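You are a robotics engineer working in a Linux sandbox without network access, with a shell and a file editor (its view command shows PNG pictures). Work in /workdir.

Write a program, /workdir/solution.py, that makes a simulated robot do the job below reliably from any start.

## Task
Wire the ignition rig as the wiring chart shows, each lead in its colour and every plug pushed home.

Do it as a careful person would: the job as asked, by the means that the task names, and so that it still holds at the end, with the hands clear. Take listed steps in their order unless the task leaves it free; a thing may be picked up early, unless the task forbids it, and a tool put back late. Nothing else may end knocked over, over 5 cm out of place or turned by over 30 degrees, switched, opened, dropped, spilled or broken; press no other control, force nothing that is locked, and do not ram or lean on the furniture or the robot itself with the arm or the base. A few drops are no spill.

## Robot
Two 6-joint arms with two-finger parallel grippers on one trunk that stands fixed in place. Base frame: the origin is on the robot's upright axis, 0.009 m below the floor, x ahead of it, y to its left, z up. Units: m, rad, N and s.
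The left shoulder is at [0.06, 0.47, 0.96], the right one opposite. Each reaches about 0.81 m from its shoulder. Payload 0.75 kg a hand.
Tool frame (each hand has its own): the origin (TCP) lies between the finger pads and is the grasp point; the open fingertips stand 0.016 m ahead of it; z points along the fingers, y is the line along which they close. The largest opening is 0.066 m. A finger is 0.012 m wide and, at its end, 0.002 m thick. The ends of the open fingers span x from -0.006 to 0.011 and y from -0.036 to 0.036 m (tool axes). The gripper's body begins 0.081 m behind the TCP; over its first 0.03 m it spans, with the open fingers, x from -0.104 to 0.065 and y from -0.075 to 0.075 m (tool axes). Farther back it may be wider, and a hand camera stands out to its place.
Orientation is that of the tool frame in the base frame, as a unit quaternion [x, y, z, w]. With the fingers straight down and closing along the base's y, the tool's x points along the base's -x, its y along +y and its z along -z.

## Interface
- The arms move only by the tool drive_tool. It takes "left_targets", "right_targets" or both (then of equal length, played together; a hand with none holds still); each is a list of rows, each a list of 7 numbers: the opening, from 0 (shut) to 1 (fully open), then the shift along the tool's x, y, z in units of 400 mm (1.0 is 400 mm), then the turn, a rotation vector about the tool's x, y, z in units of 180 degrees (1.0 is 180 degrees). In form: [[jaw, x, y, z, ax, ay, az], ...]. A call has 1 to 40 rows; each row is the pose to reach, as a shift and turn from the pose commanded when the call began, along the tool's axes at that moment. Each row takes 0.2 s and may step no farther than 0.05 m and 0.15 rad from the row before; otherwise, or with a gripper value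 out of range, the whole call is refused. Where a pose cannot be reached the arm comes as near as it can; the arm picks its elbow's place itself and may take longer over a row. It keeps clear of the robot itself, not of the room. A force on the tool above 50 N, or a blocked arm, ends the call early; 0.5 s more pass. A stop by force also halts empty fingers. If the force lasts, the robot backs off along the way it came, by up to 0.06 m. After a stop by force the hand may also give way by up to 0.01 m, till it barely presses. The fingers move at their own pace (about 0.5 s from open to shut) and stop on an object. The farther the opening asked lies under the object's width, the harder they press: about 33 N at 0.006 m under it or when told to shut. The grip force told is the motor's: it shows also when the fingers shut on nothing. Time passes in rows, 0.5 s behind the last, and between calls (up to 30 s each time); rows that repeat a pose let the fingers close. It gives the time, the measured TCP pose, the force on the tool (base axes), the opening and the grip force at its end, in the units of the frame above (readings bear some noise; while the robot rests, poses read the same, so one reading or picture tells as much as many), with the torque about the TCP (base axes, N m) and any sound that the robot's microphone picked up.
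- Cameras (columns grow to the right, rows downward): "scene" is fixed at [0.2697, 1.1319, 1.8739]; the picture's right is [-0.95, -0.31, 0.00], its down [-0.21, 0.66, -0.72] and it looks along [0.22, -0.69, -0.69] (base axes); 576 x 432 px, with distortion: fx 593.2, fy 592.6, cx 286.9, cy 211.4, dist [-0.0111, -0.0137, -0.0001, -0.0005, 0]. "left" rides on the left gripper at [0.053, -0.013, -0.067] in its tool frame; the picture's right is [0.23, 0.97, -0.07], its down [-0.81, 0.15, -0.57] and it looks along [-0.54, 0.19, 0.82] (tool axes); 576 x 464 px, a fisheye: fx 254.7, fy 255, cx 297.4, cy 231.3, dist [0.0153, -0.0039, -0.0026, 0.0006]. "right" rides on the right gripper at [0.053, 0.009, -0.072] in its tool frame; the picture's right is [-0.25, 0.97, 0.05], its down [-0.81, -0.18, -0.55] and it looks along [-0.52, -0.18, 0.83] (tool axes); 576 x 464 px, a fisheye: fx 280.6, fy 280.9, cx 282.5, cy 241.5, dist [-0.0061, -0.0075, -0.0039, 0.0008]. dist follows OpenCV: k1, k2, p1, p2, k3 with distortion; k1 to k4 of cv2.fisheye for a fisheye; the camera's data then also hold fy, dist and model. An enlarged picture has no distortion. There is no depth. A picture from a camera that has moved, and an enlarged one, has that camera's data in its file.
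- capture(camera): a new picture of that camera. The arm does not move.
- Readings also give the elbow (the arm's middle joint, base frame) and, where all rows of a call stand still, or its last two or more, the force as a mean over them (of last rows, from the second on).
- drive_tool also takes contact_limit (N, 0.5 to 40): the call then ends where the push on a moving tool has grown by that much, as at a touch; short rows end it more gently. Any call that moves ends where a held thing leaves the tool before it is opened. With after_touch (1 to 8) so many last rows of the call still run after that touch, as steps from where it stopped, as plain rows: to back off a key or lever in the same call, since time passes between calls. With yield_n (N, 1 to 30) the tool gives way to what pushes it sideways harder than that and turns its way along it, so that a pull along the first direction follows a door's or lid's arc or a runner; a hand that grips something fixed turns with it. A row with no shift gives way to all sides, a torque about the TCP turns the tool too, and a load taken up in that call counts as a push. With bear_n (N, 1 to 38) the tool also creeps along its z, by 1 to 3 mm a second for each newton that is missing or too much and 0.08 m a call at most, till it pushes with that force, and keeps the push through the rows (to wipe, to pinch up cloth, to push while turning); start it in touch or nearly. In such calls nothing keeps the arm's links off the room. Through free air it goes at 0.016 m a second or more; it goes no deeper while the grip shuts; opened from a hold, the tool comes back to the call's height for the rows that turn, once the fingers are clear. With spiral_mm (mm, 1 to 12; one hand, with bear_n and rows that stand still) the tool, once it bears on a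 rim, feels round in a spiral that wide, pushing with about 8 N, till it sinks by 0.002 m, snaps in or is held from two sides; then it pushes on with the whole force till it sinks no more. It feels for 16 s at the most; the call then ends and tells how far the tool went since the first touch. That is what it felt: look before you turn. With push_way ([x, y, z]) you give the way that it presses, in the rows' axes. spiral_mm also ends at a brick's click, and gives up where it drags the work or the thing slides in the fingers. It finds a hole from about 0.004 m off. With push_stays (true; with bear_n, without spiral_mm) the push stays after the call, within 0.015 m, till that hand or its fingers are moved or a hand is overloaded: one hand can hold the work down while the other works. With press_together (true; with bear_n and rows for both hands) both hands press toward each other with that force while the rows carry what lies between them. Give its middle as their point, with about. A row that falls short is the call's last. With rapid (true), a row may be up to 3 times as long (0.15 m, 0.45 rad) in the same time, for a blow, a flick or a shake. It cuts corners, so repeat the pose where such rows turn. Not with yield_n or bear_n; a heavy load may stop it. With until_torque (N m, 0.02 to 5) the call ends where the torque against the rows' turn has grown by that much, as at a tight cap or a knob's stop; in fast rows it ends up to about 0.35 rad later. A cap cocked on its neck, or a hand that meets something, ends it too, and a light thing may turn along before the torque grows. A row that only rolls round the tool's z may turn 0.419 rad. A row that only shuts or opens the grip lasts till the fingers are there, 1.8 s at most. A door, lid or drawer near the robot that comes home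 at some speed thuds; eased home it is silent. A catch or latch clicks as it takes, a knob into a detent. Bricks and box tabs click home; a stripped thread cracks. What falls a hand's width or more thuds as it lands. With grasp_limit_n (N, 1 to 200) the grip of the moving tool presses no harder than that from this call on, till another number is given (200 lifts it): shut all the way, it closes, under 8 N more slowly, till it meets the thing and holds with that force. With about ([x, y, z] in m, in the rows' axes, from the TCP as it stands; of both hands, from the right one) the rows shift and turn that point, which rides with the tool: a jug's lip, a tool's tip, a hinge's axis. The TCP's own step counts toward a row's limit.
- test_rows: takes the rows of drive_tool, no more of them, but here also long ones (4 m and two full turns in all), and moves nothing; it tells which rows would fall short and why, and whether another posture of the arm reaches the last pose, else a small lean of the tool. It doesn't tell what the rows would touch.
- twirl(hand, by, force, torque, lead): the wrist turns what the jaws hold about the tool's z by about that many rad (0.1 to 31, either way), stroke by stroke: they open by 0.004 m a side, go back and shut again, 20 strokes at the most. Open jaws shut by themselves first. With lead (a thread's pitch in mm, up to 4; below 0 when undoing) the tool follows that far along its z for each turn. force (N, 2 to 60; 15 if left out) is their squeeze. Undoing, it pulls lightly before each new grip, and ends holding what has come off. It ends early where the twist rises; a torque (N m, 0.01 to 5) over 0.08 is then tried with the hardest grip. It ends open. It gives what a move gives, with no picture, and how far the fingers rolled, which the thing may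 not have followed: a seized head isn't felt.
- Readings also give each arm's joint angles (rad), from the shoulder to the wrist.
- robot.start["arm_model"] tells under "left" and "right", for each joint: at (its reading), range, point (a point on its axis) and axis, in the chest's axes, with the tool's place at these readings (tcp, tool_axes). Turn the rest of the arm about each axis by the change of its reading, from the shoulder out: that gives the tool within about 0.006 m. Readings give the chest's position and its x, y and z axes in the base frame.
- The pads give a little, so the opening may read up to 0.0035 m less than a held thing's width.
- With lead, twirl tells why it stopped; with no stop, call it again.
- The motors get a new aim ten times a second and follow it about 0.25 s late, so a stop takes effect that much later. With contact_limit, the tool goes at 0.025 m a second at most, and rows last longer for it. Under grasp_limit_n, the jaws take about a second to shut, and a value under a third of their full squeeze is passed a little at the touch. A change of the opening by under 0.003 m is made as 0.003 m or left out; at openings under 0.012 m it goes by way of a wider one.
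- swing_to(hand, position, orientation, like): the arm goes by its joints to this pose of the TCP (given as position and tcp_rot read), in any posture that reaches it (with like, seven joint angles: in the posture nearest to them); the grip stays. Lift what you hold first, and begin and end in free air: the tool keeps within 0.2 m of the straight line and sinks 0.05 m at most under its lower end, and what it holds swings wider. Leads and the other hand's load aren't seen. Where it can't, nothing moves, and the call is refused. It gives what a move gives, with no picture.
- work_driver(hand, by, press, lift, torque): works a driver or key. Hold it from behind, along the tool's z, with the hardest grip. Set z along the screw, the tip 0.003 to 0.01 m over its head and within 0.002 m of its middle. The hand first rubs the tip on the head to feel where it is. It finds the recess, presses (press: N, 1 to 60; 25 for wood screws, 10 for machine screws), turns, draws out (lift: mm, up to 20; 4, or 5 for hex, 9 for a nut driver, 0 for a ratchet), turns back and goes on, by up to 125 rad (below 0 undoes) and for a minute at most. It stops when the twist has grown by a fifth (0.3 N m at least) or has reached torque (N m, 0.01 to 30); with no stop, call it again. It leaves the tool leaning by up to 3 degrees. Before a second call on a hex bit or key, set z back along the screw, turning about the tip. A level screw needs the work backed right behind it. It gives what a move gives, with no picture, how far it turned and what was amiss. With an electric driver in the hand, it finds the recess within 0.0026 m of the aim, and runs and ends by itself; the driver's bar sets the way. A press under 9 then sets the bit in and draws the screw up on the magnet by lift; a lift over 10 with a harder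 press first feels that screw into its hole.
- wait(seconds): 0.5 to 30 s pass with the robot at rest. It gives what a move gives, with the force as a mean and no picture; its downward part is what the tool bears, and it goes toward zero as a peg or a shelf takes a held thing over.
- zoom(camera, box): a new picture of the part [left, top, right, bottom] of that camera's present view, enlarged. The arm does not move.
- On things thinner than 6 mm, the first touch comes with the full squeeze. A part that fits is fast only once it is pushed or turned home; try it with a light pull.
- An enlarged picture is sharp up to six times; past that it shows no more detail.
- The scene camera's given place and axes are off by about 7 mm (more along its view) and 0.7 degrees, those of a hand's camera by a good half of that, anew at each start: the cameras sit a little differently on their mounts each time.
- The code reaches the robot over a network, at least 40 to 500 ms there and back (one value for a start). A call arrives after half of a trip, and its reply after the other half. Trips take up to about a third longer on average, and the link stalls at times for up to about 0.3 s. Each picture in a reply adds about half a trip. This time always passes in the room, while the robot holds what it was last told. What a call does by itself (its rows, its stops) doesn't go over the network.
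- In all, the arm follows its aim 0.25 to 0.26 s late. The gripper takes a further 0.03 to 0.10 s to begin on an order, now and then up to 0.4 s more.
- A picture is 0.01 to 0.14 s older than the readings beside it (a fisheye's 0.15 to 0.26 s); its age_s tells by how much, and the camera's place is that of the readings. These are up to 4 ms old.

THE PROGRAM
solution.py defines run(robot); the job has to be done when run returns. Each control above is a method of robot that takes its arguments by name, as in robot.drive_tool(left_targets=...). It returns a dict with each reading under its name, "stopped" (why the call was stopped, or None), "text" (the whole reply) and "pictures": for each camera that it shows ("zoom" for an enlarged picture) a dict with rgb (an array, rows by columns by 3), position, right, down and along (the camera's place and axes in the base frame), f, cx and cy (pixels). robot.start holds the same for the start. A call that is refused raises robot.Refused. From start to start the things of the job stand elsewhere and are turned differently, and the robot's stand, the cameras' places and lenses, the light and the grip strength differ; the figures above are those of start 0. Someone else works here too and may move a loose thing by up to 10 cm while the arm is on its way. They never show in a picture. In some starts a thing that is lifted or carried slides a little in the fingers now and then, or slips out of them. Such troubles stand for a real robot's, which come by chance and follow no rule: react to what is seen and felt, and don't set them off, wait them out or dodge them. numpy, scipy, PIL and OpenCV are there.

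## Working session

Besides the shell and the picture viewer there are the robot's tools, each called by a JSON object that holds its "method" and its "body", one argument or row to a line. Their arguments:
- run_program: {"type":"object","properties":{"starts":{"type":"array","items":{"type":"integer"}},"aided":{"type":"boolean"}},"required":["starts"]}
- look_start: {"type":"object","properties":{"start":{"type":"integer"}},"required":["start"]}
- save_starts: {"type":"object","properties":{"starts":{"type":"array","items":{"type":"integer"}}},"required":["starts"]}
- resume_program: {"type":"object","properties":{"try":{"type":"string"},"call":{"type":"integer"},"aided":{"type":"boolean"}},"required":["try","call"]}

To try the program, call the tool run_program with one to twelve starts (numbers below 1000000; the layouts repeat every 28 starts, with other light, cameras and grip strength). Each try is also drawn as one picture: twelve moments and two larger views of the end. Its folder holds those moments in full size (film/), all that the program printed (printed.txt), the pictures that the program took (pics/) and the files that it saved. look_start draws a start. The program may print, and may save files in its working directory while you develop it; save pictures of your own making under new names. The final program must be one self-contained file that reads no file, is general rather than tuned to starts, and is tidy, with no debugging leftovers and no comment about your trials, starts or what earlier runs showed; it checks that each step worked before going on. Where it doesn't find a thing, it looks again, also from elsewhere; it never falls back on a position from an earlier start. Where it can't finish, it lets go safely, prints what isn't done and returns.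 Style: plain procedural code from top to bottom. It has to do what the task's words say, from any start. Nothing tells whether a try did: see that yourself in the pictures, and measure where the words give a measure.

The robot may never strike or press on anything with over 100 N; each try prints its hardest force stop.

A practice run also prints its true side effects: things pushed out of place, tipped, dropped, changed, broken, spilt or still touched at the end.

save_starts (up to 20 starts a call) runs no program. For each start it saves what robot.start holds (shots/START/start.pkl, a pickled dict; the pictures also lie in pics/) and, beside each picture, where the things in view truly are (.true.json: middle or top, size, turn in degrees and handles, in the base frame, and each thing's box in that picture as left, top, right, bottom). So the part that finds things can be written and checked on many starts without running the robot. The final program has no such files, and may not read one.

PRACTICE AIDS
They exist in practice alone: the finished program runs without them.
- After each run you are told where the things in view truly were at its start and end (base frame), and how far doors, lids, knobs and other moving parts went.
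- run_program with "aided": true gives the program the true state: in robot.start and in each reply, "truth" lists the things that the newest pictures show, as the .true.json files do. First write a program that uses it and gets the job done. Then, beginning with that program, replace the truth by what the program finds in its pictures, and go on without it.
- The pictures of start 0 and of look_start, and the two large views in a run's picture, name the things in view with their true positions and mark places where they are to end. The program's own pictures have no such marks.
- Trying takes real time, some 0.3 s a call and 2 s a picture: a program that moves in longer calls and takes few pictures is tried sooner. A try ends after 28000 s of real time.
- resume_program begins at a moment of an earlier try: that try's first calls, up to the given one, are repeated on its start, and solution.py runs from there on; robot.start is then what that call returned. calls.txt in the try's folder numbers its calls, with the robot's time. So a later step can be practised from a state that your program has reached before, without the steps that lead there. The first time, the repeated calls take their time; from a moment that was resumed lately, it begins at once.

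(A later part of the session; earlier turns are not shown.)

```bash
cd /workdir && cat src/10_head.py src/20_arm.py
```

```text
"""Wire the ignition rig as its chart shows.

The rig is found with the hand cameras and serves as the target on which both arms are calibrated.
Each lead is lifted by one plug, the other hand takes the plug that hangs down, and both plugs are
then steered into their sockets by sight and pushed home.
"""
import cv2
import numpy as np
from scipy.spatial.transform import Rotation

HANDS = ("left", "right")
OTHER = {"left": "right", "right": "left"}
SIDE = {"left": 1.0, "right": -1.0}
UP = np.array([0.0, 0.0, 1.0])
TURNS = np.radians(np.arange(0, 360, 7.5))

job = {}   # what is known of the rig and of the work done so far
arms = {}  # for each hand: its joints, its last command, its calibration and what it holds


class Trouble(Exception):
    """A step did not work."""


class Caught(Trouble):
    """Something has held an arm back."""


# ---------------------------------------------------------------- geometry

def unit(v):
    v = np.asarray(v, float)
    return v / np.maximum(np.linalg.norm(v, axis=-1, keepdims=True), 1e-12)


def length(v):
    return np.linalg.norm(v, axis=-1)


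def dot(a, b):
    return np.sum(a * b, axis=-1)


def angle_between(a, b):
    return np.arccos(np.clip(dot(unit(a), unit(b)), -1, 1))


def about(axis, angle):
    """Rotation matrices about x, y or z (0, 1 or 2)."""
    angle = np.asarray(angle, float)
    i, j = (axis + 1) % 3, (axis + 2) % 3
    R = np.zeros(angle.shape + (3, 3))
    R[..., axis, axis] = 1
    R[..., i, i] = R[..., j, j] = np.cos(angle)
    R[..., j, i] = np.sin(angle)
    R[..., i, j] = -np.sin(angle)
    return R


def rotation(vector):
    return Rotation.from_rotvec(vector).as_matrix()


def turn_of(R):
    return Rotation.from_matrix(R).as_rotvec()


def axes(z, x):
    """Rotation matrices with this z axis and the x axis as near to x as it can be."""
    z = unit(z)
    y = unit(np.cross(z, x))
    return np.stack(np.broadcast_arrays(np.cross(y, z), y, z), axis=-1)


def pose(R, p):
    T = np.zeros(np.broadcast_shapes(np.shape(R)[:-2], np.shape(p)[:-1]) + (4, 4))
    T[..., :3, :3] = R
    T[..., :3, 3] = p
    T[..., 3, 3] = 1
    return T


def shifted(T, by):
    return pose(T[..., :3, :3], T[..., :3, 3] + by)


def nudged(T, d):
    """The pose T moved by the shift d[:3] and the turn d[3:] in its own axes."""
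    return T @ pose(rotation(d[..., 3:]), d[..., :3])


def gap(A, B):
    """The nudge that takes pose A to pose B."""
    D = np.linalg.inv(A) @ B
    turn = turn_of(D[..., :3, :3].reshape(-1, 3, 3)).reshape(D.shape[:-2] + (3,))
    return np.concatenate([D[..., :3, 3], turn], axis=-1)


def placed(T, points):
    """Points given in the frame or frames T."""
    points = np.asarray(points, float)
    if points.ndim == 1:
        return T[..., :3, :3] @ points + T[..., :3, 3]
    return points @ np.swapaxes(T[..., :3, :3], -1, -2) + T[..., None, :3, 3]


def heading(angle):
    return about(2, angle)[..., 0]


def slopes(function, x, step):
    """A function's value and its derivatives by each part of x."""
    value = function(x)
    return value, np.stack([(function(x + d) - value) / step for d in np.eye(len(x)) * step], axis=-1)


# ---------------------------------------------------------------- the arms' kinematics

UPPER_ARM, FOREARM, HAND_LENGTH, ARM_BEND = 0.30584, 0.3, 0.19975, 0.19596
JOINTS = [0, 1, 3, 4, 5, 6]  # the readings' third joint is fixed


def chain(hand, q):
    """Elbow, wrist and tool pose at the joint angles q."""
    q = np.asarray(q, float)
    spin = -SIDE[hand]
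    waist = about(2, spin * q[..., 0])
    elbow = arms[hand]["shoulder"] + (waist @ about(1, q[..., 1] + ARM_BEND))[..., 2] * UPPER_ARM
    fore = waist @ about(1, q[..., 1] + q[..., 2])
    wrist = elbow + fore[..., 2] * FOREARM
    R = fore @ about(2, spin * q[..., 3]) @ about(1, q[..., 4]) @ about(2, spin * q[..., 5])
    return elbow, wrist, pose(R, wrist + R[..., 2] * HAND_LENGTH)


def lean_of(hand, errors):
    """How the whole arm leans about its shoulder."""
    R = rotation([errors[6], errors[7], 0])
    return pose(R, arms[hand]["shoulder"] - R @ arms[hand]["shoulder"])


def tool_pose(hand, q=None, errors=None):
    """Where the tool truly is at the joint readings q."""
    q = arms[hand]["q"] if q is None else q
    errors = arms[hand]["errors"] if errors is None else errors
    return lean_of(hand, errors) @ chain(hand, q + errors[:6])[2]


def mount_of(hand, errors=None):
    """The camera's true pose in the tool frame."""
    errors = arms[hand]["errors"] if errors is None else errors
    return nudged(arms[hand]["mount"], errors[8:])


def reach_for(hand, target, end):
    """The first three true joint angles that bring a point of the forearm's frame to the target."""
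    target = target - arms[hand]["shoulder"]
    out = np.sqrt(np.maximum(target[..., 0] ** 2 + target[..., 1] ** 2 - end[..., 1] ** 2, 1e-4))
    waist = np.arctan2(target[..., 1], target[..., 0]) - np.arctan2(end[..., 1], out)
    link = np.hypot(end[..., 0], end[..., 2])
    far = np.minimum(np.hypot(out, target[..., 2]), UPPER_ARM + link - 0.002)
    slope = np.arctan2(out, target[..., 2])
    upper = slope - np.arccos(np.clip((UPPER_ARM ** 2 + far ** 2 - link ** 2) / (2 * UPPER_ARM * far), -1, 1))
    fore = slope + np.arccos(np.clip((link ** 2 + far ** 2 - UPPER_ARM ** 2) / (2 * link * far), -1, 1))
    fore = fore - np.arctan2(end[..., 0], end[..., 2])
    return np.stack([-SIDE[hand] * waist, upper - ARM_BEND, fore - upper + ARM_BEND], axis=-1)


def joints_for(hand, T):
    """The joint readings at which the tool truly has the pose T."""
    errors = arms[hand]["errors"]
    spin = -SIDE[hand]
    T = np.linalg.inv(lean_of(hand, errors)) @ T
    q = reach_for(hand, T[..., :3, 3] - HAND_LENGTH * T[..., :3, 2], UP * FOREARM)
    M = np.swapaxes(about(2, spin * q[..., 0]) @ about(1, q[..., 1] + q[..., 2]), -1, -2) @ T[..., :3, :3]
    wrist = np.stack([spin * np.arctan2(M[..., 1, 2], M[..., 0, 2]), np.arccos(np.clip(M[..., 2, 2], -1, 1)),
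                      spin * np.arctan2(M[..., 2, 1], -M[..., 2, 0])], axis=-1)
    return np.concatenate([q, wrist], axis=-1) - errors[:6]


def ease_of(hand, q):
    """How far (rad) a posture is from the joints' limits, a stretched arm and a straight wrist."""
    low, high = arms[hand]["range"].T
    ease = np.minimum(q - low, high - q).min(axis=-1) - 0.08
    return np.minimum(ease, np.minimum(q[..., 4] - 0.25, q[..., 2] - 0.42))


def way_between(hand, q0, q1, share):
    """Postures at these shares of the way: the TCP goes straight while the wrist's joints turn evenly."""
    errors = arms[hand]["errors"]
    share = np.asarray(share)[:, None]
    q = q0 + (q1 - q0) * share + errors[:6]
    start, end = chain(hand, np.array([q0, q1]) + errors[:6])[2][:, :3, 3]
    tcp = UP * FOREARM + (about(2, -SIDE[hand] * q[:, 3]) @ about(1, q[:, 4]))[..., 2] * HAND_LENGTH
    q[:, :3] = reach_for(hand, start + (end - start) * share, tcp)
    return np.clip(q - errors[:6], *(arms[hand]["range"] + [0.05, -0.05]).T)


def joint_effects(hand, q):
    """The tool's shift and turn in base axes for each joint's turn (6 by 6)."""
    T = tool_pose(hand, q)
    local = gap(T, tool_pose(hand, q + np.eye(6) * 1e-5)).T / 1e-5
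    return np.vstack([T[:3, :3] @ local[:3], T[:3, :3] @ local[3:]])


def sag_and_friction(hand, q):
    """How far (rad) each command has to lead its joint against the arm's weight and against friction."""
    elbow, wrist, T = chain(hand, q)
    out = heading(-SIDE[hand] * q[0])
    palm = wrist + T[:3, :3] @ [-0.012, 0, 0.09]
    fore = 0.38 * elbow + 0.62 * wrist
    on_elbow = (7.2 * (fore - elbow) + 7.8 * (palm - elbow)) @ out
    on_shoulder = on_elbow + 20.5 * (elbow - arms[hand]["shoulder"]) @ out
    on_roll = SIDE[hand] * 7.8 * unit(wrist - elbow) @ np.cross(palm - wrist, UP)
    sag = np.array([0, -2.7 * on_shoulder, -3.0 * on_elbow, -13 * on_roll, 0, 0])
    friction = np.array([4, 1.55 * abs(on_shoulder), 2.3 * abs(on_elbow), 3.5, 1.5, 4.5])
    return sag / 1000, friction / 1000


# ---------------------------------------------------------------- moving

JAW_SPAN = 0.066


def read_pose(reply, hand):
    return pose(Rotation.from_quat(reply[hand + "_tcp_rot"]).as_matrix(), reply[hand + "_position"])


def take_readings(reply):
    """Keep a reply's readings; the joint angles are sharpened with the tool's pose."""
    weights = 1 / np.array([0.00012] * 3 + [0.0015] * 3)
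    for hand in HANDS:
        q = np.array(reply[hand + "_joint angles"])[JOINTS]
        T = chain(hand, q)[2]
        J = gap(T, chain(hand, q + np.eye(6) * 1e-5)[2]).T / 1e-5 * weights[:, None]
        q += np.linalg.solve(J.T @ J + np.eye(6) / 0.0007 ** 2, J.T @ (gap(T, read_pose(reply, hand)) * weights))
        arms[hand].update(q=q, opening=reply[hand + "_opening"], force=np.array(reply[hand + "_wrist_force"]))
    job["heard"] += str(reply.get("heard", ""))
    return reply


def wait(seconds):
    return take_readings(job["robot"].wait(seconds=seconds))


def swing(hand, q):
    """Send the arm to a posture by an absolute order, so that its command is known from here on."""
    T = chain(hand, q)[2]
    take_readings(job["robot"].swing_to(
        hand=hand, position=T[:3, 3].tolist(), orientation=Rotation.from_matrix(T[:3, :3]).as_quat().tolist(),
        like=np.insert(q, 2, 0).tolist()))
    arms[hand].update(command=q, going=np.zeros(6))


def relax(hand):
    """Command the arm to where it is."""
    swing(hand, arms[hand]["q"] + sag_and_friction(hand, arms[hand]["q"])[0])


def send(commands, **options):
    """Play lists of joint commands, for one hand or both, as rows."""
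    jump = max(np.abs(postures[0] - arms[hand]["command"]).sum() for hand, postures in commands.items())
    rows = {}
    for hand, postures in commands.items():
        arm = arms[hand]
        run_up = np.linspace(arm["command"], postures[0], min(int(jump / 0.06), 6) + 2)[1:-1]
        steps = gap(chain(hand, arm["command"])[2], chain(hand, [*run_up, *postures])[2]) / ([0.4] * 3 + [np.pi] * 3)
        rows[hand + "_targets"] = [[min(arm["jaw"] / JAW_SPAN, 1.0), *step] for step in steps.tolist()]
    reply = take_readings(job["robot"].drive_tool(**rows, **options))
    lost = [hand for hand in holders() if arms[hand]["opening"] < 0.55 * arms[hand]["holds"]["opening"]]
    for hand in lost:
        arms[hand]["holds"] = None
    for hand, postures in commands.items():
        arms[hand]["command"] = np.array(postures[-1])
        if reply["stopped"] or "out of reach" in reply["text"]:
            relax(hand)
    if lost:
        raise Trouble("a plug has left the %s hand" % lost[0])
    if reply["stopped"]:
        raise Caught("the arm was %s" % reply["stopped"])


def led(hand, way):
    """The commands under which the soft joints follow a way."""
    arm = arms[hand]
    commands = []
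    for before, q in zip([arm["q"], *way], way):
        arm["going"] = np.clip(arm["going"] + (q - before) / 0.0008, -1, 1)
        sag, friction = sag_and_friction(hand, q)
        commands.append(q + sag + arm["trim"][0] + (friction + arm["trim"][1]) * arm["going"])
    return commands


def move(goals, pace=1.0, give=0.02):
    """Take one hand or both to these postures, starting and ending gently; give is how far a tool may stay behind."""
    starts = {hand: arms[hand]["q"] for hand in goals}
    count = 1
    for hand, goal in goals.items():
        T = chain(hand, way_between(hand, starts[hand], goal, np.linspace(0, 1, 21)))[2]
        steps = gap(T[:-1], T[1:]) * 20
        need = max(length(steps[:, :3]).max() / 0.022, length(steps[:, 3:]).max() / 0.075)
        count = max(count, int(np.ceil(max(need / pace, 2 * np.sqrt(need / pace)))))
        if need > 1.4 or not arms[hand]["holds"]:  # what was learnt of a lead's pull holds only close by
            arms[hand]["trim"] = np.clip(arms[hand]["trim"], -0.007, 0.007)
    legs = int(np.ceil(count / 34))
    t = np.linspace(0, 1, int(np.ceil(count / legs)) + 1)[1:]
    for leg in range(legs):
        share = (leg + t * t * (3 - 2 * t)) / legs
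        send({hand: led(hand, way_between(hand, starts[hand], goal, share)) for hand, goal in goals.items()})
    job["twist"] = twisted(job["twist"], starts, {})
    for hand, goal in goals.items():
        arm = arms[hand]
        if length(gap(tool_pose(hand), tool_pose(hand, goal))[:3]) > give:
            relax(hand)
            raise Caught("the %s arm fell short" % hand)
        short = goal - arm["q"]
        slight = np.clip(short, -0.006, 0.006)
        most = np.array([[0.035], [0.007]])
        arm["trim"] = np.clip(arm["trim"] * 0.98 + [0.7 * short - 0.45 * slight, 0.2 * slight * arm["going"]], -most, most)


def move_to(hand, T, within=None, pace=1.0):
    """Take the tool to a pose; with a tolerance, correct until the readings are that near."""
    q = joints_for(hand, T)
    if ease_of(hand, q) < -0.06:
        raise Trouble("a pose is out of the %s arm's reach" % hand)
    for _ in range(5):
        move({hand: q}, pace)
        if within is None or length(tool_pose(hand)[:3, 3] - T[:3, 3]) < within:
            break


def set_jaw(hand, opening, **options):
    arms[hand]["jaw"] = opening
    send({hand: [arms[hand]["command"]] * 2}, **options)
```

```bash
cd /workdir && cat src/70_handling.py
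```

```text
# ---------------------------------------------------------------- taking up a lead

BENCH_PLAY = (0.012, 0.003)  # how much wider than a lying plug the jaws are, at first and at last


def plug_in_hand(kind, angle, ahead=0.004, proud=0.0176):
    """The pose in the tool frame of a plug between the pads, at an angle to the fingers."""
    way = about(1, angle)[..., 2]
    return pose(axes(way, [0, 1, 0]), [0.0025, 0, ahead] + way * (measure(kind, "pin") + proud))


def by_the_pin(kind, angle=1.8):
    """The hold that leaves a plug's body free for the other hand."""
    return plug_in_hand(kind, angle, 0.008, -0.018 if kind == "long" else -0.014)


def width_at(kind, by_pin):
    return 2 * measure(kind, "pin radius" if by_pin else "radius")


def is_by_pin(kind, held):
    return length(held[:3, 3]) < measure(kind, "pin") + 0.005


def hold_of(hand):
    """How far a held plug's shoulder stands before the middle of the pads, and its axis beyond it."""
    holds = arms[hand]["holds"]
    way, tip = holds["pose"][:3, 2], holds["pose"][:3, 3] - PADS
    return tip @ way - measure(holds["kind"], "pin"), np.cross(tip, way)[1] * np.sign(way[0])


def tool_round(T, held, turn):
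    """The tool pose that brings a held plug to the pose T, turned about the plug's axis."""
    return T @ pose(about(2, turn), np.zeros(3)) @ np.linalg.inv(held)


def backed(T, by):
    return shifted(T, -T[..., :3, 2] * by)


def watch(hand, target, away, above, bearing=np.zeros(3)):
    """Take a hand's camera to a free place at about this distance from a target, best looking along a bearing."""
    options = [(target + (UP * above - heading(turn) * (away + farther)) * scale, -heading(turn + twist),
                6 * heading(turn) @ bearing + 3 * scale - 20 * farther)
               for turn in TURNS[::2] for twist in (0, -0.6, 0.6)
               for scale, farther in ((1, 0), (0.8, 0), (1, 0.08), (0.9, 0.18), (0.8, 0.32))]
    eyes, backs, liking = map(np.array, zip(*options))
    q, merit = merits(hand, gaze(hand, eyes, target, backs)[:, None], 0.025)
    travel_to_best({hand: q[:, 0]}, merit + liking + from_other_arm(hand, q), "look")


def close_on(hand, kind, T):
    """Shut the hand on the plug at T and make sure that it holds it."""
    held = np.linalg.inv(tool_pose(hand)) @ T
    held = pose(axes(held[:3, 2] * [1, 0, 1], [0, 1, 0]), held[:3, 3] * [1, 0, 1])
    by_pin = is_by_pin(kind, held)
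    set_jaw(hand, 0.0)
    width, opening = width_at(kind, by_pin), arms[hand]["opening"]
    if not max(width - 0.006, 0.001) < opening < width + 0.0005:
        raise Trouble("the %s hand did not get hold of its plug" % hand)
    arms[hand]["holds"] = dict(kind=kind, pose=held, by_pin=by_pin, opening=opening)
    check_hold(hand)


def check_hold(hand):
    """See how the plug sits in the hand now. The fingers hide one that is held by its pin."""
    holds = arms[hand]["holds"]
    if holds["by_pin"]:
        return
    tool, best = tool_pose(hand), 0.5
    expected = tool @ pose(axes(holds["pose"][:3, 2] * [1, 0, 1], [0, 1, 0]), holds["pose"][:3, 3] * [1, 0, 1])
    view = look(hand, placed(expected, -UP * 0.02), 0.5)
    for slide, pivot in ((0.001, 0.04), (0.004, 0.2), (0.01, 0.35)):
        T, fit = fit_held(view, hand, expected, (slide, 0.001, slide), pivot)
        fit -= 12 * length(T[:3, 3] - expected[:3, 3])
        if fit > best:
            best, held = fit, np.linalg.inv(tool) @ T
            holds["pose"] = pose(axes(held[:3, 2], [0, 1, 0]), held[:3, 3])
        if best > 0.75 - 25 * slide:
            break


def grasps_on_bench(plug, by_pin):
    """Pairs of tool poses that take a lying plug, with the jaws wide and nearly shut, the fingertips just off the bench."""
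    kind, way = plug["kind"], plug["pose"][:3, 2]
    T = pose(axes(way, np.cross(way, UP)), plug["pose"][:3, 3])
    poses = np.concatenate([tool_round(T, by_the_pin(kind, angle) if by_pin else plug_in_hand(kind, angle, 0.008, 0.0145),
                                       np.arange(-0.6, 0.61, 0.1) + (angle < 0) * np.pi)
                            for sign in (1, -1) for angle in sign * np.radians(np.arange(90 if by_pin else 42, 127, 6))])
    poses = np.concatenate([shifted(poses, T[:3, 0] * aside) for aside in (0, -0.005, 0.005)])
    stages = []
    for play in BENCH_PLAY:
        half = (width_at(kind, by_pin) + play) / 2
        lowest = placed(poses, [(x, y, 0.016) for x in (-0.006, 0.011) for y in (-half, half)])[..., 2].min(axis=1)
        stages.append(backed(poses, np.maximum(bench() + play / 10 - lowest, 0)[:, None] / -poses[:, 2:3, 2]))
    return np.stack(stages, axis=1)


def bite_of(held):
    """How far the fingertips reach past the axis of a plug between them."""
    way = held[..., :3, 2]
    return np.maximum(*[np.cross([x, 0, 0.016] - held[..., :3, 3], way)[..., 1] * np.sign(way[..., 0]) for x in (-0.006, 0.011)])


def is_wrong_end(kind):
    """A red lead has to hang from its long plug; the short one only serves to lay it where that can be taken."""
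    return job["colour"] == "red" and kind == "short"


def picked_by_pin(hand, kind):
    """Whether a hand has to pick a plug by its pin for the plug to end in the right hold; hand-overs swap pin and body."""
    own, other = job["parts"][hand], job["parts"][OTHER[hand]]
    return not is_wrong_end(kind) and (not own["socket"] if kind == own["kind"] else bool(other["socket"]))


def grasp_merits(hand, plug, others):
    """Postures above and at each grasp of a lying plug, and how good each grasp is."""
    kind, part, arm = plug["kind"], job["parts"][hand], dict(arms[hand])
    by_pin = picked_by_pin(hand, kind)
    wide, snug = np.swapaxes(grasps_on_bench(plug, by_pin), 0, 1)
    arms[hand].update(jaw=0, opening=width_at(kind, by_pin) + BENCH_PLAY[0])
    q, merit = merits(hand, np.stack([shifted(wide, UP * 0.05), shifted(wide, UP * 0.012), wide], axis=1),
                      np.array([0.008, 0.003, -0.006]))
    for other in others:
        if other is not plug:
            back = np.arange(0.002, measure(other["kind"], "length"), 0.004)
            crowding = apart(*balls(hand, q[:, 2]), placed(other["pose"], -UP * back[:, None]), np.interp(back, *profile(other["kind"]).T))
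            merit += 250 * np.minimum(crowding - 0.003, 0)
    arms[hand] = arm
    held = np.linalg.inv(snug) @ plug["pose"]
    angle, bite = np.arctan2(held[:, 0, 2], held[:, 2, 2]), bite_of(held)
    if is_wrong_end(kind):
        merit -= 7
    elif by_pin:
        merit -= 1 if kind == "long" else 2
    elif kind == part["kind"]:
        merit += np.maximum(3 - 9 * np.abs(angle - part["angle"]), 0)
    merit += 200 * np.minimum(bite, 0.007) + 1200 * np.minimum(bite - 0.004, 0) - 3 * np.maximum(np.abs(angle) - 1.6, 0)
    merit += 5 * plug["fit"] - 2 * sum(length((grip_point(plug) - place)[:2]) < 0.016 for place in job["tried"])
    return q, merit - 3 * np.abs(snug[:, 2, 1]) - 100 * np.abs(held[:, 1, 3])


def pick_up(hand, plug, others):
    """Take a plug from the bench. One that the fingers only just get hold of is drawn to a better place instead."""
    kind, by_pin = plug["kind"], picked_by_pin(hand, plug["kind"])
    retire(OTHER[hand])
    set_jaw(hand, width_at(kind, by_pin) + BENCH_PLAY[0])
    q, merit = grasp_merits(hand, plug, others)
    job["tried"].append(grip_point(plug))
    choice = best_of(merit, "take a plug from the bench")
    travel({hand: q[choice, 0]})
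    for height, reach in ((0.02, 0.008), (0, 0.003)):
        view = look(hand, grip_point(plug), 0.45)
        seen = refit_freely(view, refit(view, plug, (0.01, 0.01, 0.003), 0.1, reach))
        if seen["fit"] > 0.5 and colour_of(view, kind, seen["pose"]) in (plug["colour"], None):
            plug = seen
        elif height or not behind_fingers(view, placed(plug["pose"], -UP * [[0], [0.02], [0.04]])).any():
            raise Trouble("a plug is no longer where it was seen")
        wide, snug = grasps_on_bench(plug, by_pin)[choice]
        if room_for(hand, joints_for(hand, wide)) < -0.012:
            raise Trouble("a plug is not where there is room to take it")
        move_to(hand, shifted(wide, UP * height), within=0.002, pace=0.4)
    set_jaw(hand, width_at(kind, by_pin) + BENCH_PLAY[1])
    move_to(hand, snug, within=0.002, pace=0.4)
    close_on(hand, kind, plug["pose"])
    homeward = unit((arms[hand]["shoulder"] - grip_point(plug)) * [1, 1, 0])
    if bite_of(arms[hand]["holds"]["pose"]) < 0.001:
        move_to(hand, shifted(tool_pose(hand), unit(homeward - 0.7 * plug["pose"][:3, 2]) * [0.05, 0.05, 0] + UP * 0.008), pace=0.3)
        arms[hand]["holds"] = None
        raise Trouble("a plug could not be gripped deeply enough")
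    move_to(hand, shifted(tool_pose(hand), UP * 0.05 + homeward * 0.005), pace=0.5)
    spot = placed(plug["pose"], -UP * 0.14) * [1, 1, 0] + UP * (bench() + 0.19)
    hold_up(hand, [spot + homeward * by for by in (0, 0.05, -0.05, 0.1, 0.16, 0.22)])
    check_hold(hand)


def hold_up(hand, spots, liking=lambda q: 0):
    """Let the held lead hang down to one of some spots, the first if it can be; liking rates the arm's postures."""
    kind, held = arms[hand]["holds"]["kind"], arms[hand]["holds"]["pose"]
    places = np.array([spot + UP * z for spot in spots for z in (0, 0.04)])
    leans = [np.zeros(3)] + [heading(turn) * lean for turn in TURNS[::4] for lean in (0.3, 0.6, 0.9, 1.2)]
    R = np.array([rotation(lean) @ axes(-UP, heading(turn)) for lean in leans for turn in TURNS[::3]])
    below = hanging_end(tail_of(kind, pose(R, np.zeros(3)) @ held))[0]
    T = pose(R, places[:, None] - below).reshape(-1, 4, 4)
    q, merit = merits(hand, T[:, None], 0.03)
    end = tail_of(kind, T @ held)
    job["hangs off"] = np.zeros(3)
    merit += (4 * T[:, 2, 3] - 1.5 * end[1][:, 2] - 0.3 * length(q[:, 0] - arms[hand]["q"])
              - 15 * np.repeat(length((places - spots[0])[:, :2]), len(R)) + 40 * np.minimum(room_for_lead([end]), 0.08))
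    free = (np.isfinite(merit) & (unwound(hand, q[:, 0], -UP) > 0.02)
            & (T[:, 2, 3] > bench() + LEADS[job["colour"]][0] * size() + 0.06))
    travel_to_best({hand: q[free, 0]}, merit[free] + liking(q[free, 0]), "hold a lead up", 0.7)


def look_at_plug(hand, plug, reach):
    far = length(grip_point(plug) - (tool_pose(hand) @ mount_of(hand))[:3, 3])
    return look(hand, placed(plug["pose"], -UP * 0.025), (0.035 + reach) / far), far


def at_rest(hand, plug, reach):
    """Watch a plug that no hand holds until it is still; gives it as it then is, or None."""
    last, misses = None, 0
    for attempt in range(14):
        view, far = look_at_plug(hand, plug, reach)
        T, fit = fit_free(view, plug["kind"], plug["pose"], reach)
        seen = dict(plug, pose=T) if fit > 0.62 else None
        if seen and last and length(grip_point(seen) - grip_point(last)) < 0.012 * far:
            return seen
        if seen:
            plug, misses = dict(plug, pose=nudged(plug["pose"], gap(plug["pose"], T) / 2)), 0
        else:
            reach, misses = min(reach + 0.008, 0.03), misses + 1
        if misses > 3:
            break
        last = seen
        wait(0.5 if seen and attempt % 2 == 0 else 1.7)
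    return None


def in_other_hand(hand, plug, reach):
    """The plug that the other hand holds, as this hand sees it, or None. From close by the fingers may hide it."""
    by_pin = arms[OTHER[hand]]["holds"]["by_pin"]
    T, fit = fit_held(look_at_plug(hand, plug, reach)[0], OTHER[hand], plug["pose"], reach / 2, 0.2 if by_pin else 0.04)
    return dict(plug, pose=T) if fit > 0.5 else None if reach > 0.005 else plug


def grasps_in_air(hand, T, held, lead, margin=0.025):
    """Postures before and at the grasps all round a plug, and their merit."""
    grasps = tool_round(T, held, TURNS)
    q, merit = merits(hand, np.stack([backed(grasps, 0.06), grasps], axis=1), 0.012)
    return q, merit + 150 * np.minimum(past_palm(hand, q[:, 1], lead) - margin, 0)


def take(hand, plug, held, before, see, play):
    """Go from the posture before a plug onto it by sight, with this much play in the jaws, and shut them."""
    kind = plug["kind"]
    width = width_at(kind, is_by_pin(kind, held))
    travel({hand: before}, 0.7)
    set_jaw(hand, width + play)
    for reach in (0.012, 0.004, 0.004, 0.004):
        plug = see(hand, plug, reach)
        if not plug:
            raise Trouble("the %s hand does not see the plug that it is to take" % hand)
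        grasp = pose(axes(plug["pose"][:3, 2], tool_pose(hand, before)[:3, 1]), plug["pose"][:3, 3]) @ np.linalg.inv(held)
        miss = gap(tool_pose(hand), grasp)
        if length(miss[:3]) < 0.0017 and length(miss[3:]) < 0.07:
            break
        if room_for_both({hand: joints_for(hand, grasp)}) < -0.009:
            raise Trouble("a plug is not where there is room to take it")
        if length(miss[:2]) > 0.004 and miss[2] > 0.04:
            move_to(hand, backed(grasp, 0.035), pace=0.4)
        move_to(hand, grasp, within=0.0015, pace=0.4)
    if play > 0.012:
        set_jaw(hand, width + 0.007)
    close_on(hand, kind, plug["pose"])


def may_hang(plug):
    """Whether a plug is where the free end of the held lead can be."""
    tail = tail_of(plug["kind"], plug["pose"])[0]
    return room_at(tail[None])[0] > 0.03 and length(tail - lead_ends({})[0][0]) < LEADS[job["colour"]][0] * size() + 0.03


def see_hanging(hand):
    """Find the plug that hangs from the other hand, first from where the bare bench is behind it."""
    holder, kind = OTHER[hand], job["parts"][hand]["kind"]
    for behind, away, above in ((-0.2, 0.26, 0.15), (-0.28, 0.2, 0.22), (0.1, 0.28, 0.1), (-0.4, 0.28, 0.08)):
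        expected = lead_from(lead_ends({}))[-2]
        watch(hand, expected, away, above, unit((on_rig([behind, 0.35 * SIDE[holder], 0]) - expected) * [1, 1, 0]))
        wait(2)
        check_hold(holder)
        for near, spread in ((expected, 0.6), (expected + UP * 0.07, 0.95)):
            for plug in list(filter(may_hang, plugs_near(look(hand, near, spread), kind, job["colour"], near)))[:3]:
                plug = at_rest(hand, plug, 0.015)
                if plug and may_hang(plug):
                    job["hangs off"] = tail_of(kind, plug["pose"])[0] - hanging_end(lead_ends({})[0])[0]
                    return plug
    raise Trouble("the hanging plug is not seen")


def take_hanging(hand):
    """Have the other hand hold the lead up before the rig, and take the plug that hangs down."""
    holder, part = OTHER[hand], job["parts"][hand]
    spot, along = on_rig([-0.29, 0, 0.18]), heading(job["rig"][3] + np.pi / 2)
    spots = [spot + along * (SIDE[holder] * y - spot[1]) for y in (0.03, 0.09, -0.03)]
    facing = about(2, (0, 1.3, -1.3)[job["setbacks"] % 3]) @ along * SIDE[hand]
    held = plug_in_hand(part["kind"], max(part["angle"], 1.0))
    holds = {**all_holds(), hand: dict(kind=part["kind"], pose=held)}
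    planned = {h: job["parts"][h]["posture"] for h in HANDS if job["parts"][h]["socket"]}
    retire(hand)
    set_jaw(hand, JAW_SPAN)

    def grasps(T, lead, holding):
        q, merit = grasps_in_air(hand, T, held, lead, 0.045)
        q, merit = q[np.isfinite(merit)], merit[np.isfinite(merit)]
        twist = twisted(0, {holder: holding, hand: q[:, 1]}, {holder: holding, **planned}, holds)
        return q, merit - 0.2 * length(q[:, 1] - part["posture"]) - twist_cost(twist)

    def liking(holding):
        merit = grasps(pose(axes(-UP, along), spots[0] - UP * 0.03), np.zeros((0, 3)), holding[:, None])[1]
        return merit.max(axis=1, initial=-20) - 2 * unit(held_pose(holder, holding)[:, :2, 2]) @ facing[:2]

    hold_up(holder, spots, liking)
    plug = see_hanging(hand)
    tail, way = tail_of(part["kind"], plug["pose"])
    leads = [lead_from(lead_ends({}) + [(tail, unit(way * [bulge, bulge, 1]))]) for bulge in (1, 1.8)]
    q, merit = grasps(plug["pose"], np.vstack(leads), arms[holder]["q"])
    take(hand, plug, held, q[best_of(merit + from_other_arm(hand, q), "take the hanging plug"), 0], at_rest, 0.024)
    job["hung"] = {hand: arms[hand]["q"] for hand in HANDS}


def let_go(hand, wider):
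    """Open the hand a little and draw it back."""
    arms[hand]["holds"] = None
    set_jaw(hand, arms[hand]["opening"] + wider)
    draw_back(hand)


def draw_back(hand):
    q = joints_for(hand, backed(tool_pose(hand), np.arange(0, 0.075, 0.01)[:, None]))
    room = room_for_both({hand: q})
    free = np.cumprod((ease_of(hand, q) > -0.05) & (room > min(room[0], 0.005) - 0.003)).sum()
    if free > 1:
        try:
            follow([{hand: q[free - 1]}], 0.4)
        except Caught as trouble:
            note(trouble)


def let_hang():
    """Go back to where the hanging plug was taken, and let it hang again."""
    travel(job["hung"], 0.7)
    let_go(min(HANDS, key=lambda hand: tool_pose(hand)[2, 3]), 0.04)


def lay_down(hand):
    """Lay the held lead out on the bench beside the rig; if it is plugged in, put it down as near as it allows."""
    nearer = np.clip(length((on_rig([-0.04, 0.31 * SIDE[hand], 0]) - arms[hand]["shoulder"])[:2]) - 0.52, 0, 0.1)
    holds, far_end = arms[hand]["holds"], on_rig([-0.04 - 0.7 * nearer, (0.31 + 0.7 * nearer) * SIDE[hand], 0.1])
    places = [(x, y, z) for x in (-0.24, -0.16) for y in (0.1, 0.25, 0.4) for z in (0.04, 0.1, 0.2)]
    if len(lead_ends({})) == 1:
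        hold_up(hand, [far_end - heading(job["rig"][3]) * by for by in (0, 0.04, 0.08)])
        places = [(x, 0.4 + nearer, z) for x in (-0.24, -0.2) for z in (0.03, 0.045, 0.06)]
    T = pose(axes(-UP, heading(TURNS[::3])), on_rig(np.array(places) * [1, SIDE[hand], 1])[:, None]).reshape(-1, 4, 4)
    q, merit = merits(hand, T[:, None], 0.005)
    tail, way = tail_of(holds["kind"], T @ holds["pose"])
    merit += T[:, :3, 3] @ [-10, 20 * SIDE[hand], -80] + 2 * dot(way, unit(far_end - tail))
    travel_to_best({hand: q[:, 0]}, np.where(room_for_both({hand: q[:, 0]}) > 0.003, merit, -np.inf), "put a plug down", 0.5)
    if is_wrong_end(holds["kind"]):
        job["tried"].append(tool_pose(hand)[:3, 3])
    let_go(hand, 0.02)


def meeting_places(kind, fixed):
    """Poses of a plug at which the hands might meet, with the lead's other end fixed or free."""
    poses = []
    for turn in TURNS[::3]:
        for lean in (0.6, 1.0, 1.4, 1.8):
            way = heading(turn) * np.sin(lean) - UP * np.cos(lean)
            if fixed:
                reach = 0.62 * LEADS[job["colour"]][0] * size()
                tails = [fixed[0][0] + reach * (heading(turn + aside) * np.cos(rise) + UP * np.sin(rise))
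                         for rise in (lean / 2, lean / 2 + 0.35) for aside in (-0.7, 0, 0.7)]
            else:
                tails = [[on_rig([-0.28, 0, 0])[0] + x, 0, bench() + z] + way * [0.05, 0, 0]
                         for x in (-0.02, 0.03) for z in (0.33, 0.39, 0.45)]
            poses += [pose(axes(way, UP), tail + way * measure(kind, "length")) for tail in tails]
    return poses


def hand_over(hand):
    """Give this hand the plug that the other holds: the pin if that holds the body, else the body."""
    giver = OTHER[hand]
    kind, given = arms[giver]["holds"]["kind"], arms[giver]["holds"]["pose"]
    by_pin = not arms[giver]["holds"]["by_pin"]
    held = by_the_pin(kind) if by_pin else plug_in_hand(kind, job["parts"][hand]["angle"])
    job["hangs off"] = np.zeros(3)
    set_jaw(hand, width_at(kind, by_pin) + 0.011)
    fingers = 2 * len(FINGER)
    own, others = hand_balls(hand), hand_balls(giver)
    round_plug = placed(tool_round(given, held, TURNS), own[:, :3])
    close = apart(round_plug[:, :fingers], own[:fingers, 3], others[:, :3], others[:, 3])
    wide = apart(round_plug[:, fingers:], own[fingers:, 3], others[:, :3], others[:, 3])
    spacing = np.where((close > -0.001) & (wide > 0.025), 400 * np.minimum(close, 0.004) + 30 * np.minimum(wide, 0.05), -np.inf)
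    spacing = np.array([np.roll(spacing, k) for k in range(len(TURNS))])
    fixed = lead_ends({})[1:]
    options = []
    for T in [held_pose(giver)] + meeting_places(kind, fixed):
        ends = [tail_of(kind, T)] + fixed
        q, merit = grasps_in_air(hand, T, held, lead_from(ends))
        if fixed and not by_pin:
            merit -= 0.5 * length(q[:, 1] - job["parts"][hand]["posture"])
        if np.isfinite(merit).any():
            giving, other_merit = grasps_in_air(giver, T, given, lead_from(ends))
            other_merit += 200 * np.minimum(room_for_both({giver: giving[:, 1], hand: rest_posture(hand)}, [giver]) - 0.02, 0)
            total = other_merit[:, None] + merit + spacing + 60 * min(room_for_lead(ends), 0.05)
            twist = twisted(job["twist"], {}, {giver: giving[:, 1:]})
            total -= 0.5 * twist_cost(twist)
            if not by_pin:
                total -= twist_cost(twisted(twist, {hand: q[:, 1]}, {hand: job["parts"][hand]["posture"]},
                                            {hand: dict(kind=kind, pose=held)}))
            k, j = np.unravel_index(total.argmax(), total.shape)
            options.append((total[k, j] - 5 * length(T[:3, 3] - held_pose(giver)[:3, 3]), giving[k, 1], q[j]))
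    merit = [total + 200 * min(apart(*balls(hand, q[0]), *balls(giver, giving)) - 0.025, 0) for total, giving, q in options]
    _, giving, q = options[best_of(merit, "hand a plug over")]
    if room_for_both({giver: way_between(giver, arms[giver]["q"], giving, np.linspace(0, 1, 25))}).min() < 0.012:
        retire(hand)
    travel({giver: giving}, 0.7)
    check_hold(giver)
    take(hand, dict(kind=kind, pose=held_pose(giver)), held, q[0], in_other_hand, 0.011)
    let_go(giver, 0.012)
    retire(giver)
    check_hold(hand)
```

```bash
cd /workdir && cat src/85_plan.py src/90_main.py
```

```text
# ---------------------------------------------------------------- planning

GRIP_ANGLES = np.radians([43, 48, 58, 65, 72])  # between the fingers and the pin


def ways_past_others(hand, socket):
    """The posture and merit of each grip angle and turn at a socket, and what each lead yet to come takes from that."""
    kind = plug_for(socket)
    bare, losses = np.zeros((len(GRIP_ANGLES), len(TURNS))), np.zeros((len(WIRING), len(GRIP_ANGLES), len(TURNS)))
    as_it_is, postures = dict(arms[hand]), []
    for k, angle in enumerate(GRIP_ANGLES):
        arms[hand].update(jaw=0, opening=2 * measure(kind, "radius") + 0.004,
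                          holds=dict(kind=kind, pose=plug_in_hand(kind, angle)))
        q, merit = ways_in(hand, socket)
        bare[k] = merit - 25 * (angle - (0.82 if kind == "long" else 1.15)) ** 2 - 9 * (kind != "long" and angle < 1)
        postures.append(q[:, 0])
        able = np.isfinite(merit)
        middles, radii = balls(hand, q[able])
        for n, (_, *sockets) in enumerate(WIRING):
            if socket not in sockets and not is_wired(*sockets) and able.any():
                room = ((room_at(middles, sockets) - radii).min(axis=-1) - ROOM_TO_PLUG).min(axis=1)
                from_lead = apart(middles, radii, arch(sockets[0]), 0.004).min(axis=1)
                losses[n, k, able] = (np.where(room > 0, 400 * np.maximum(0.005 - room, 0), np.inf)
                                      + 100 * np.maximum(0.025 - from_lead, 0) + 250 * np.maximum(-from_lead, 0))
    arms[hand] = as_it_is
    return np.array(postures), bare, losses


def plan_wiring():
    """The order of the open leads, with the hand and the grip angle for each socket, that leaves the hands most room."""
    wired = frozenset(n for n, (_, *sockets) in enumerate(WIRING) if is_wired(*sockets))
    standing, job["plugged"] = job["plugged"], [socket for n in wired for socket in WIRING[n][1:]]
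    turn_to(None, [])
    ways = {(hand, socket): ways_past_others(hand, socket) for hand in HANDS for socket in SOCKETS if socket not in job["plugged"]}
    job["plugged"] = standing
    plans = {wired: (0, [])}
    for _ in range(len(WIRING) - len(wired)):
        longer = {}
        for done, (cost, steps) in plans.items():
            for n in set(range(len(WIRING))) - done:
                colour, *sockets = WIRING[n]
                ends = [[], []]
                for k, socket in enumerate(sockets):
                    for hand in HANDS:
                        postures, bare, losses = ways[hand, socket]
                        merit = with_twist(bare - losses[list(done)].sum(axis=0))
                        best = np.unravel_index(merit.argmax(), merit.shape)
                        ends[k].append(dict(hand=hand, socket=socket, kind=plug_for(socket), merit=merit[best],
                                            angle=GRIP_ANGLES[best[0]], posture=postures[best]))
                for second in ends[0]:
                    for first in ends[1]:
                        total = (cost + sum(np.exp(1.5 - max(end["merit"], -9) / 2) for end in (first, second))
                                 - 0.3 * (first["kind"] == "bullet") * len(done)
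                                 + (first["hand"] == second["hand"]) * (0.3 if colour == "red" else 3))
                        if total < longer.get(done | {n}, [np.inf])[0]:
                            longer[done | {n}] = (total, steps + [(colour, first, second)])
        plans = longer
    return plans.popitem()[1][1]


# ---------------------------------------------------------------- the job

# Where the left hand looks for leads, in the rig's frame; the right hand's places mirror these.
LOOKOUTS = np.array([(-0.06, 0.33, 0), (-0.24, 0.33, 0), (-0.29, 0.06, 0), (0.05, 0.33, 0), (-0.14, 0.48, 0),
                     (-0.2, 0.1, 0.06), (-0.03, 0.13, 0.08), (-0.2, -0.08, 0.06), (-0.3, 0.45, 0), (-0.1, 0.3, 0.04)])


def survey(hand, target):
    """The plugs that lie round a place; above the bench, only those of the lead in work."""
    out = (target - arms[hand]["shoulder"]) * [1, 1, 0]
    retire(OTHER[hand])
    set_jaw(hand, JAW_SPAN)
    try:
        watch(hand, target, max(0.05, length(out) - 0.52), 0.33)
    except Trouble:
        return []
    if target[2] < bench() + 0.03:
        return plugs_on_bench(look(hand, target, 0.7), target)
    view = look(hand, target, 0.55)
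    return [plug for kind in PLUGS if job["colour"] in COLOURS[kind] for plug in plugs_near(view, kind, job["colour"], target)]


def find_plug():
    """Look round the rig for a plug of the lead in work that a hand can take: gives hand, plug and plugs near it."""
    colour = job["colour"]
    hands = HANDS[::1 if SOCKETS[job["sockets"][1]][1] > 0 else -1]
    retire(hands[1])
    follow_rig(hands[0])
    for hand in hands:
        known = [grip_point(plug) for seer, plug in job["lying"] if seer == hand and plug["colour"] == colour]
        lookouts = np.roll(LOOKOUTS, -{"red": 0, "blue": 2}.get(colour, 1), axis=0)
        for target in known[:1] + list(on_rig(lookouts * [1, SIDE[hand], 1])):
            plugs = survey(hand, target)
            rated = [(grasp_merits(taker, plug, plugs)[1].max() - 1.5 * (taker != hand), taker, plug)
                     for plug in plugs if plug["colour"] == colour for taker in HANDS]
            merit, taker, plug = max(rated, key=lambda item: item[0], default=(-np.inf, None, None))
            job["lying"] = ([(hand, other) for other in plugs if other is not plug and not is_wrong_end(other["kind"])]
                            + [item for item in job["lying"] if length(grip_point(item[1]) - target) > 0.2])
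            if merit > -10:
                return taker, plug, plugs
    raise Trouble("no %s lead was found" % colour)


def next_step(first, second):
    """Do what comes next for a lead, by what the hands hold and what is plugged in."""
    standing = sorted((part for part in (first, second) if part["socket"] in job["plugged"]),
                      key=lambda part: part["socket"] not in job["loose"])
    part = standing[0] if standing and not holders() else second if first in standing else first
    hand, socket = part["hand"], part["socket"]
    job["parts"] = {hand: part, OTHER[hand]: second if second["hand"] != hand else dict(second, socket=None)}
    if standing and not holders():
        take_seated(hand, socket)
        if len(standing) == 2:
            seat(hand, socket, *as_it_stands(hand, socket))
        else:
            draw_out(hand, socket)
    elif not holders():
        pick_up(*find_plug())
    elif len(holders()) == 2:
        if not sits_well(hand):
            let_hang()
            raise Trouble("a plug does not sit well in the hand")
        plug_in(hand, socket, bring_both(hand, socket))
    elif standing and holders() == [hand] and sits_well(hand):
        plug_in(hand, socket, bring_one(hand, socket))
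    elif not standing and is_wrong_end(arms[holders()[0]]["holds"]["kind"]):
        lay_down(holders()[0])
    elif not standing and job["parts"][OTHER[holders()[0]]]["socket"] and sits_well(holders()[0]):
        take_hanging(OTHER[holders()[0]])
    else:
        hand_over(OTHER[holders()[0]])


def recover():
    """After a setback: take the empty hands out of the way and see what the others hold."""
    wait(1)
    for hand in HANDS:
        if not arms[hand]["holds"] or arms[hand]["opening"] < 0.001:
            let_go(hand, 0.01)
            retire(hand)
    for hand in holders():
        check_hold(hand)
        if sunk(held_pose(hand)[None, :3, 3])[0]:
            draw_out(hand, min(job["sockets"], key=lambda socket: length(seat_of(socket)[:3, 3] - held_pose(hand)[:3, 3])))


def free_hands():
    """Put down whatever the hands hold and take them away from the rig."""
    for attempt in range(4):
        try:
            if len(holders()) == 2 and attempt < 2:
                let_hang()
            for hand in holders():
                lay_down(hand) if attempt < 3 else let_go(hand, 0.02)
            for hand in HANDS:
                retire(hand)
            return
        except (Trouble, job["robot"].Refused) as trouble:
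            note(trouble)


def is_wired(*sockets):
    return all(socket in job["plugged"] and socket not in job["loose"] for socket in sockets)


def turn_to(colour, sockets):
    """Make a lead the one in work; the others on the rig are things to keep clear of."""
    leads = [arch(a) for _, a, b in WIRING if {a, b} <= set(job["plugged"]) - set(sockets)]
    job.update(colour=colour, sockets=sockets, leads=np.reshape(leads, (-1, 3)), setbacks=0)


def wire(colour, first, second):
    """Try to put one lead in, with some patience for setbacks, and more once a plug of it is in."""
    turn_to(colour, [first["socket"], second["socket"]])
    recovered = 0
    for _ in range(20):
        try:
            if recovered < job["setbacks"] < 9:
                recovered = job["setbacks"]
                recover()
            if is_wired(*job["sockets"]) or job["setbacks"] > (6 if is_wired(first["socket"]) else 3):
                break
            next_step(first, second)
        except (Trouble, job["robot"].Refused) as trouble:
            note(trouble)
    free_hands()
    turn_to(None, [])
    return is_wired(first["socket"], second["socket"])


def state_of(hand, camera, socket):
    """What a camera sees at a socket: a plug that is "home", "likely" home or "loose", an "empty" hole, or nothing."""
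    kind, home = plug_for(socket), seat_of(socket)
    view = dict(look_at_plug(hand, dict(kind=kind, pose=home), 0.015)[0], pose=camera)
    T, fit = best_fit([view], kind, [shifted(home, UP * z) for z in (0, 0.004, 0.008, 0.013)],
                      spread_of(home, (0.001, 0.001, 0.005), 0.03), 0.003)
    if fit > 0.55 and T[2, 3] < home[2, 3] + 0.0015:
        return "home" if fit > 0.72 else "likely"
    if fit > 0.7:
        return "loose"
    points, tangents = ring(HOLES[kind])
    uv, normals = outline(view, on_rig(points + SOCKETS[socket]), tangents @ rig_frame()[:3, :3].T)
    if inside(view, uv).all():
        shift = np.array(cv2.minMaxLoc(outline_scores(view, uv, normals, (10, 10)))[3]) - 10
        if outline_shift(view, uv + shift, normals)[1] > 0.7:
            return "empty"
    return None


def inspect():
    """Look at the plugs from several sides until each has been seen to be home; note those that are loose or out."""
    states = {socket: [] for socket in job["plugged"]}
    for hand, bearing in (("left", -1.2), ("right", 1.2), ("left", -0.3), ("right", 0.3), ("left", -1.8), ("right", 1.8)):
        doubtful = [socket for socket, seen in states.items()
                    if "home" not in seen and max(map(seen.count, ("likely", "empty"))) < 2]
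        if not doubtful:
            break
        try:
            retire(OTHER[hand])
            set_jaw(hand, JAW_SPAN)
            watch(hand, on_rig(np.mean([SOCKETS[socket] for socket in doubtful], axis=0)), 0.27, 0.17, heading(bearing))
            view = look(hand, on_rig([-0.07, 0, 0.1]), 0.75)
            if len(locate(view)) > 4:
                for socket in doubtful:
                    states[socket].append(state_of(hand, view["pose"], socket))
        except (Trouble, job["robot"].Refused) as trouble:
            note(trouble)
    for socket, seen in states.items():
        if "home" in seen or seen.count("likely") > seen.count("loose") + seen.count("empty"):
            job["loose"].discard(socket)
        elif "loose" in seen:
            job["loose"].add(socket)
        elif "empty" in seen or len(seen) > 4:
            job["plugged"].remove(socket)
            job["loose"].discard(socket)
    free_hands()


def note(trouble):
    job["setbacks"] += 1
    print("Setback: %s." % trouble)


def run(robot):
    try:
        begin(robot)
        find_rig()
        for hand in HANDS:
            calibrate_arm(hand)
        for attempts in (3, 3, 2, 1, 1):
            if is_wired(*SOCKETS):
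                break
            job["heard"] = ""
            for step in plan_wiring():
                for _ in range(attempts):
                    if wire(*step):
                        break
                if "pop" in job["heard"]:  # a plug has come out: see which before other leads are laid over it
                    break
            inspect()
    except (Trouble, robot.Refused) as trouble:
        note(trouble)
    for colour, a, b in WIRING:
        if not is_wired(a, b):
            print("Not done: the %s lead from the %s to the %s." % (colour, a, b))
```

```bash
cd /workdir && cat dev/sum.sh; grep -c . runs/025_start162/log.txt; grep -n "TROUBLE\|INSPECTED\|TEXT\|MARK" runs/025_start162/log.txt | cut -c1-170 | sed -n 40,140p
```

```text
#!/bin/bash
# summary of a batch: sum.sh NNN
for d in /workdir/runs/$1_start*; do f=$d/log.txt
echo "== ${d##*start}: snaps $(grep -c snap $f) $(grep -E 'INSPECTED' $f | sed -E 's/.*INSPECTED//' | tr '\n' ' ') $(grep END $f | sed -E 's/ r[0-9]+\] END/]/')"
grep -E "TROUBLE|Error|lay_down|take_seated|draw_out|TEXT" $f | grep -Ev "heard: snap|TEXT ..stopped" | sed -E "s/ r[0-9]+\]/]/; s/'next_step', //; s/'//g; s/TROUBLE //; s/the arm was stopped: stopped in row /STOP /; s/the force on the tool passed its limit at//; s/.the readings are from after the stop.; the commanded pose is now the measured one//" | cut -c1-${W:-150} | head -${N:-12}
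done
625
165:[329 803s r1187] MARK plug_in left coil tower
173:[336 812s r1202] MARK push_home left coil tower
178:[341 821s r1219] TEXT ['heard: snap']
181:[347 836s r1230] MARK wire red
182:[347 836s r1230] MARK find_plug 
185:[352 847s r1242] MARK pick_up right
187:[368 872s r1267] MARK hold_up right
189:[370 878s r1280] MARK hand_over left
195:[387 933s r1357] MARK hand_over right
201:[404 979s r1433] MARK take_hanging left
202:[405 981s r1436] MARK hold_up right
209:[428 1026s r1535] MARK bring_both left near right tower
211:[431 1043s r1574] MARK plug_in left near right tower
218:[437 1050s r1587] MARK push_home left near right tower
221:[440 1057s r1601] TEXT ['heard: snap']
225:[447 1075s r1629] MARK plug_in right cylinder 4
240:[461 1092s r1658] MARK push_home right cylinder 4
249:[470 1109s r1696] TEXT ['heard: snap']
252:[476 1123s r1707] MARK wire red
253:[476 1123s r1707] MARK find_plug 
256:[481 1132s r1718] MARK pick_up left
258:[493 1152s r1736] MARK hold_up left
260:[495 1160s r1751] MARK lay_down left
261:[495 1160s r1751] MARK hold_up left
262:[501 1186s r1799] MARK find_plug 
269:[521 1234s r1908] MARK pick_up left
270:[527 1256s r1943] TROUBLE a plug is no longer where it was seen ['next_step', 'pick_up']
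271:[527 1256s r1943] MARK recover 
272:[535 1277s r1972] MARK find_plug 
277:[548 1310s r2031] TEXT ['heard: thud, thud']
280:[558 1337s r2085] MARK pick_up left
281:[562 1356s r2097] TROUBLE a plug is no longer where it was seen ['next_step', 'pick_up']
282:[562 1356s r2097] MARK recover 
283:[569 1373s r2107] MARK find_plug 
290:[598 1476s r2225] MARK pick_up left
291:[602 1492s r2237] TROUBLE a plug is no longer where it was seen ['next_step', 'pick_up']
292:[602 1492s r2237] MARK recover 
293:[609 1509s r2247] MARK find_plug 
307:[681 1785s r2565] TROUBLE no red lead was found ['next_step', 'find_plug']
308:[681 1785s r2565] MARK recover 
309:[689 1813s r2580] MARK wire red
310:[689 1813s r2580] MARK find_plug 
317:[712 1878s r2667] MARK pick_up left
318:[716 1894s r2681] TROUBLE a plug is no longer where it was seen ['next_step', 'pick_up']
319:[716 1894s r2681] MARK recover 
320:[723 1910s r2694] MARK find_plug 
327:[749 1998s r2821] MARK pick_up left
328:[753 2012s r2833] TROUBLE a plug is no longer where it was seen ['next_step', 'pick_up']
329:[753 2012s r2833] MARK recover 
330:[760 2029s r2846] MARK find_plug 
337:[790 2132s r2990] MARK pick_up left
338:[796 2152s r3009] TROUBLE a plug is no longer where it was seen ['next_step', 'pick_up']
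339:[796 2152s r3009] MARK recover 
340:[813 2184s r3036] MARK find_plug 
354:[885 2486s r3375] TROUBLE no red lead was found ['next_step', 'find_plug']
355:[885 2486s r3375] MARK recover 
356:[893 2514s r3389] MARK wire red
357:[893 2514s r3389] MARK find_plug 
370:[948 2690s r3575] MARK pick_up left
371:[956 2715s r3593] TROUBLE a plug is no longer where it was seen ['next_step', 'pick_up']
372:[956 2715s r3593] MARK recover 
373:[972 2746s r3613] MARK find_plug 
388:[1044 3021s r3899] TROUBLE no red lead was found ['next_step', 'find_plug']
389:[1044 3021s r3899] MARK recover 
390:[1051 3045s r3909] MARK find_plug 
404:[1115 3291s r4179] MARK pick_up left
405:[1122 3329s r4202] TROUBLE a plug is no longer where it was seen ['next_step', 'pick_up']
406:[1122 3329s r4202] MARK recover 
407:[1131 3353s r4216] MARK find_plug 
421:[1197 3612s r4466] MARK pick_up left
422:[1205 3653s r4496] TROUBLE a plug is no longer where it was seen ['next_step', 'pick_up']
423:[1205 3653s r4496] MARK recover 
424:[1220 3684s r4523] MARK wire yellow
425:[1220 3684s r4523] MARK find_plug 
428:[1225 3694s r4532] MARK pick_up left
430:[1236 3711s r4547] MARK hold_up left
432:[1240 3725s r4572] MARK hand_over right
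438:[1257 3768s r4638] MARK take_hanging left
439:[1258 3769s r4639] MARK hold_up right
446:[1278 3808s r4694] MARK bring_both left coil plus
448:[1280 3820s r4717] MARK plug_in left coil plus
455:[1286 3827s r4731] MARK push_home left coil plus
460:[1291 3836s r4753] TEXT ['heard: snap']
463:[1298 3850s r4773] MARK hand_over left
470:[1317 3908s r4865] MARK plug_in left feed
481:[1327 3920s r4884] MARK push_home left feed
486:[1332 3929s r4899] TEXT ['heard: snap']
489:[1339 3943s r4910] MARK wire green
490:[1339 3943s r4910] MARK find_plug 
493:[1344 3955s r4922] MARK pick_up right
495:[1355 3975s r4939] MARK hold_up right
497:[1357 3983s r4957] MARK hand_over left
503:[1375 4028s r5022] MARK hand_over right
509:[1390 4067s r5074] MARK take_hanging left
510:[1391 4069s r5076] MARK hold_up right
517:[1413 4118s r5145] MARK bring_both left coil minus
519:[1414 4124s r5155] MARK plug_in left coil minus
526:[1420 4131s r5170] MARK push_home left coil minus
531:[1425 4140s r5195] TEXT ['heard: snap']
535:[1434 4163s r5236] MARK plug_in right points
542:[1440 4170s r5255] MARK push_home right points
```

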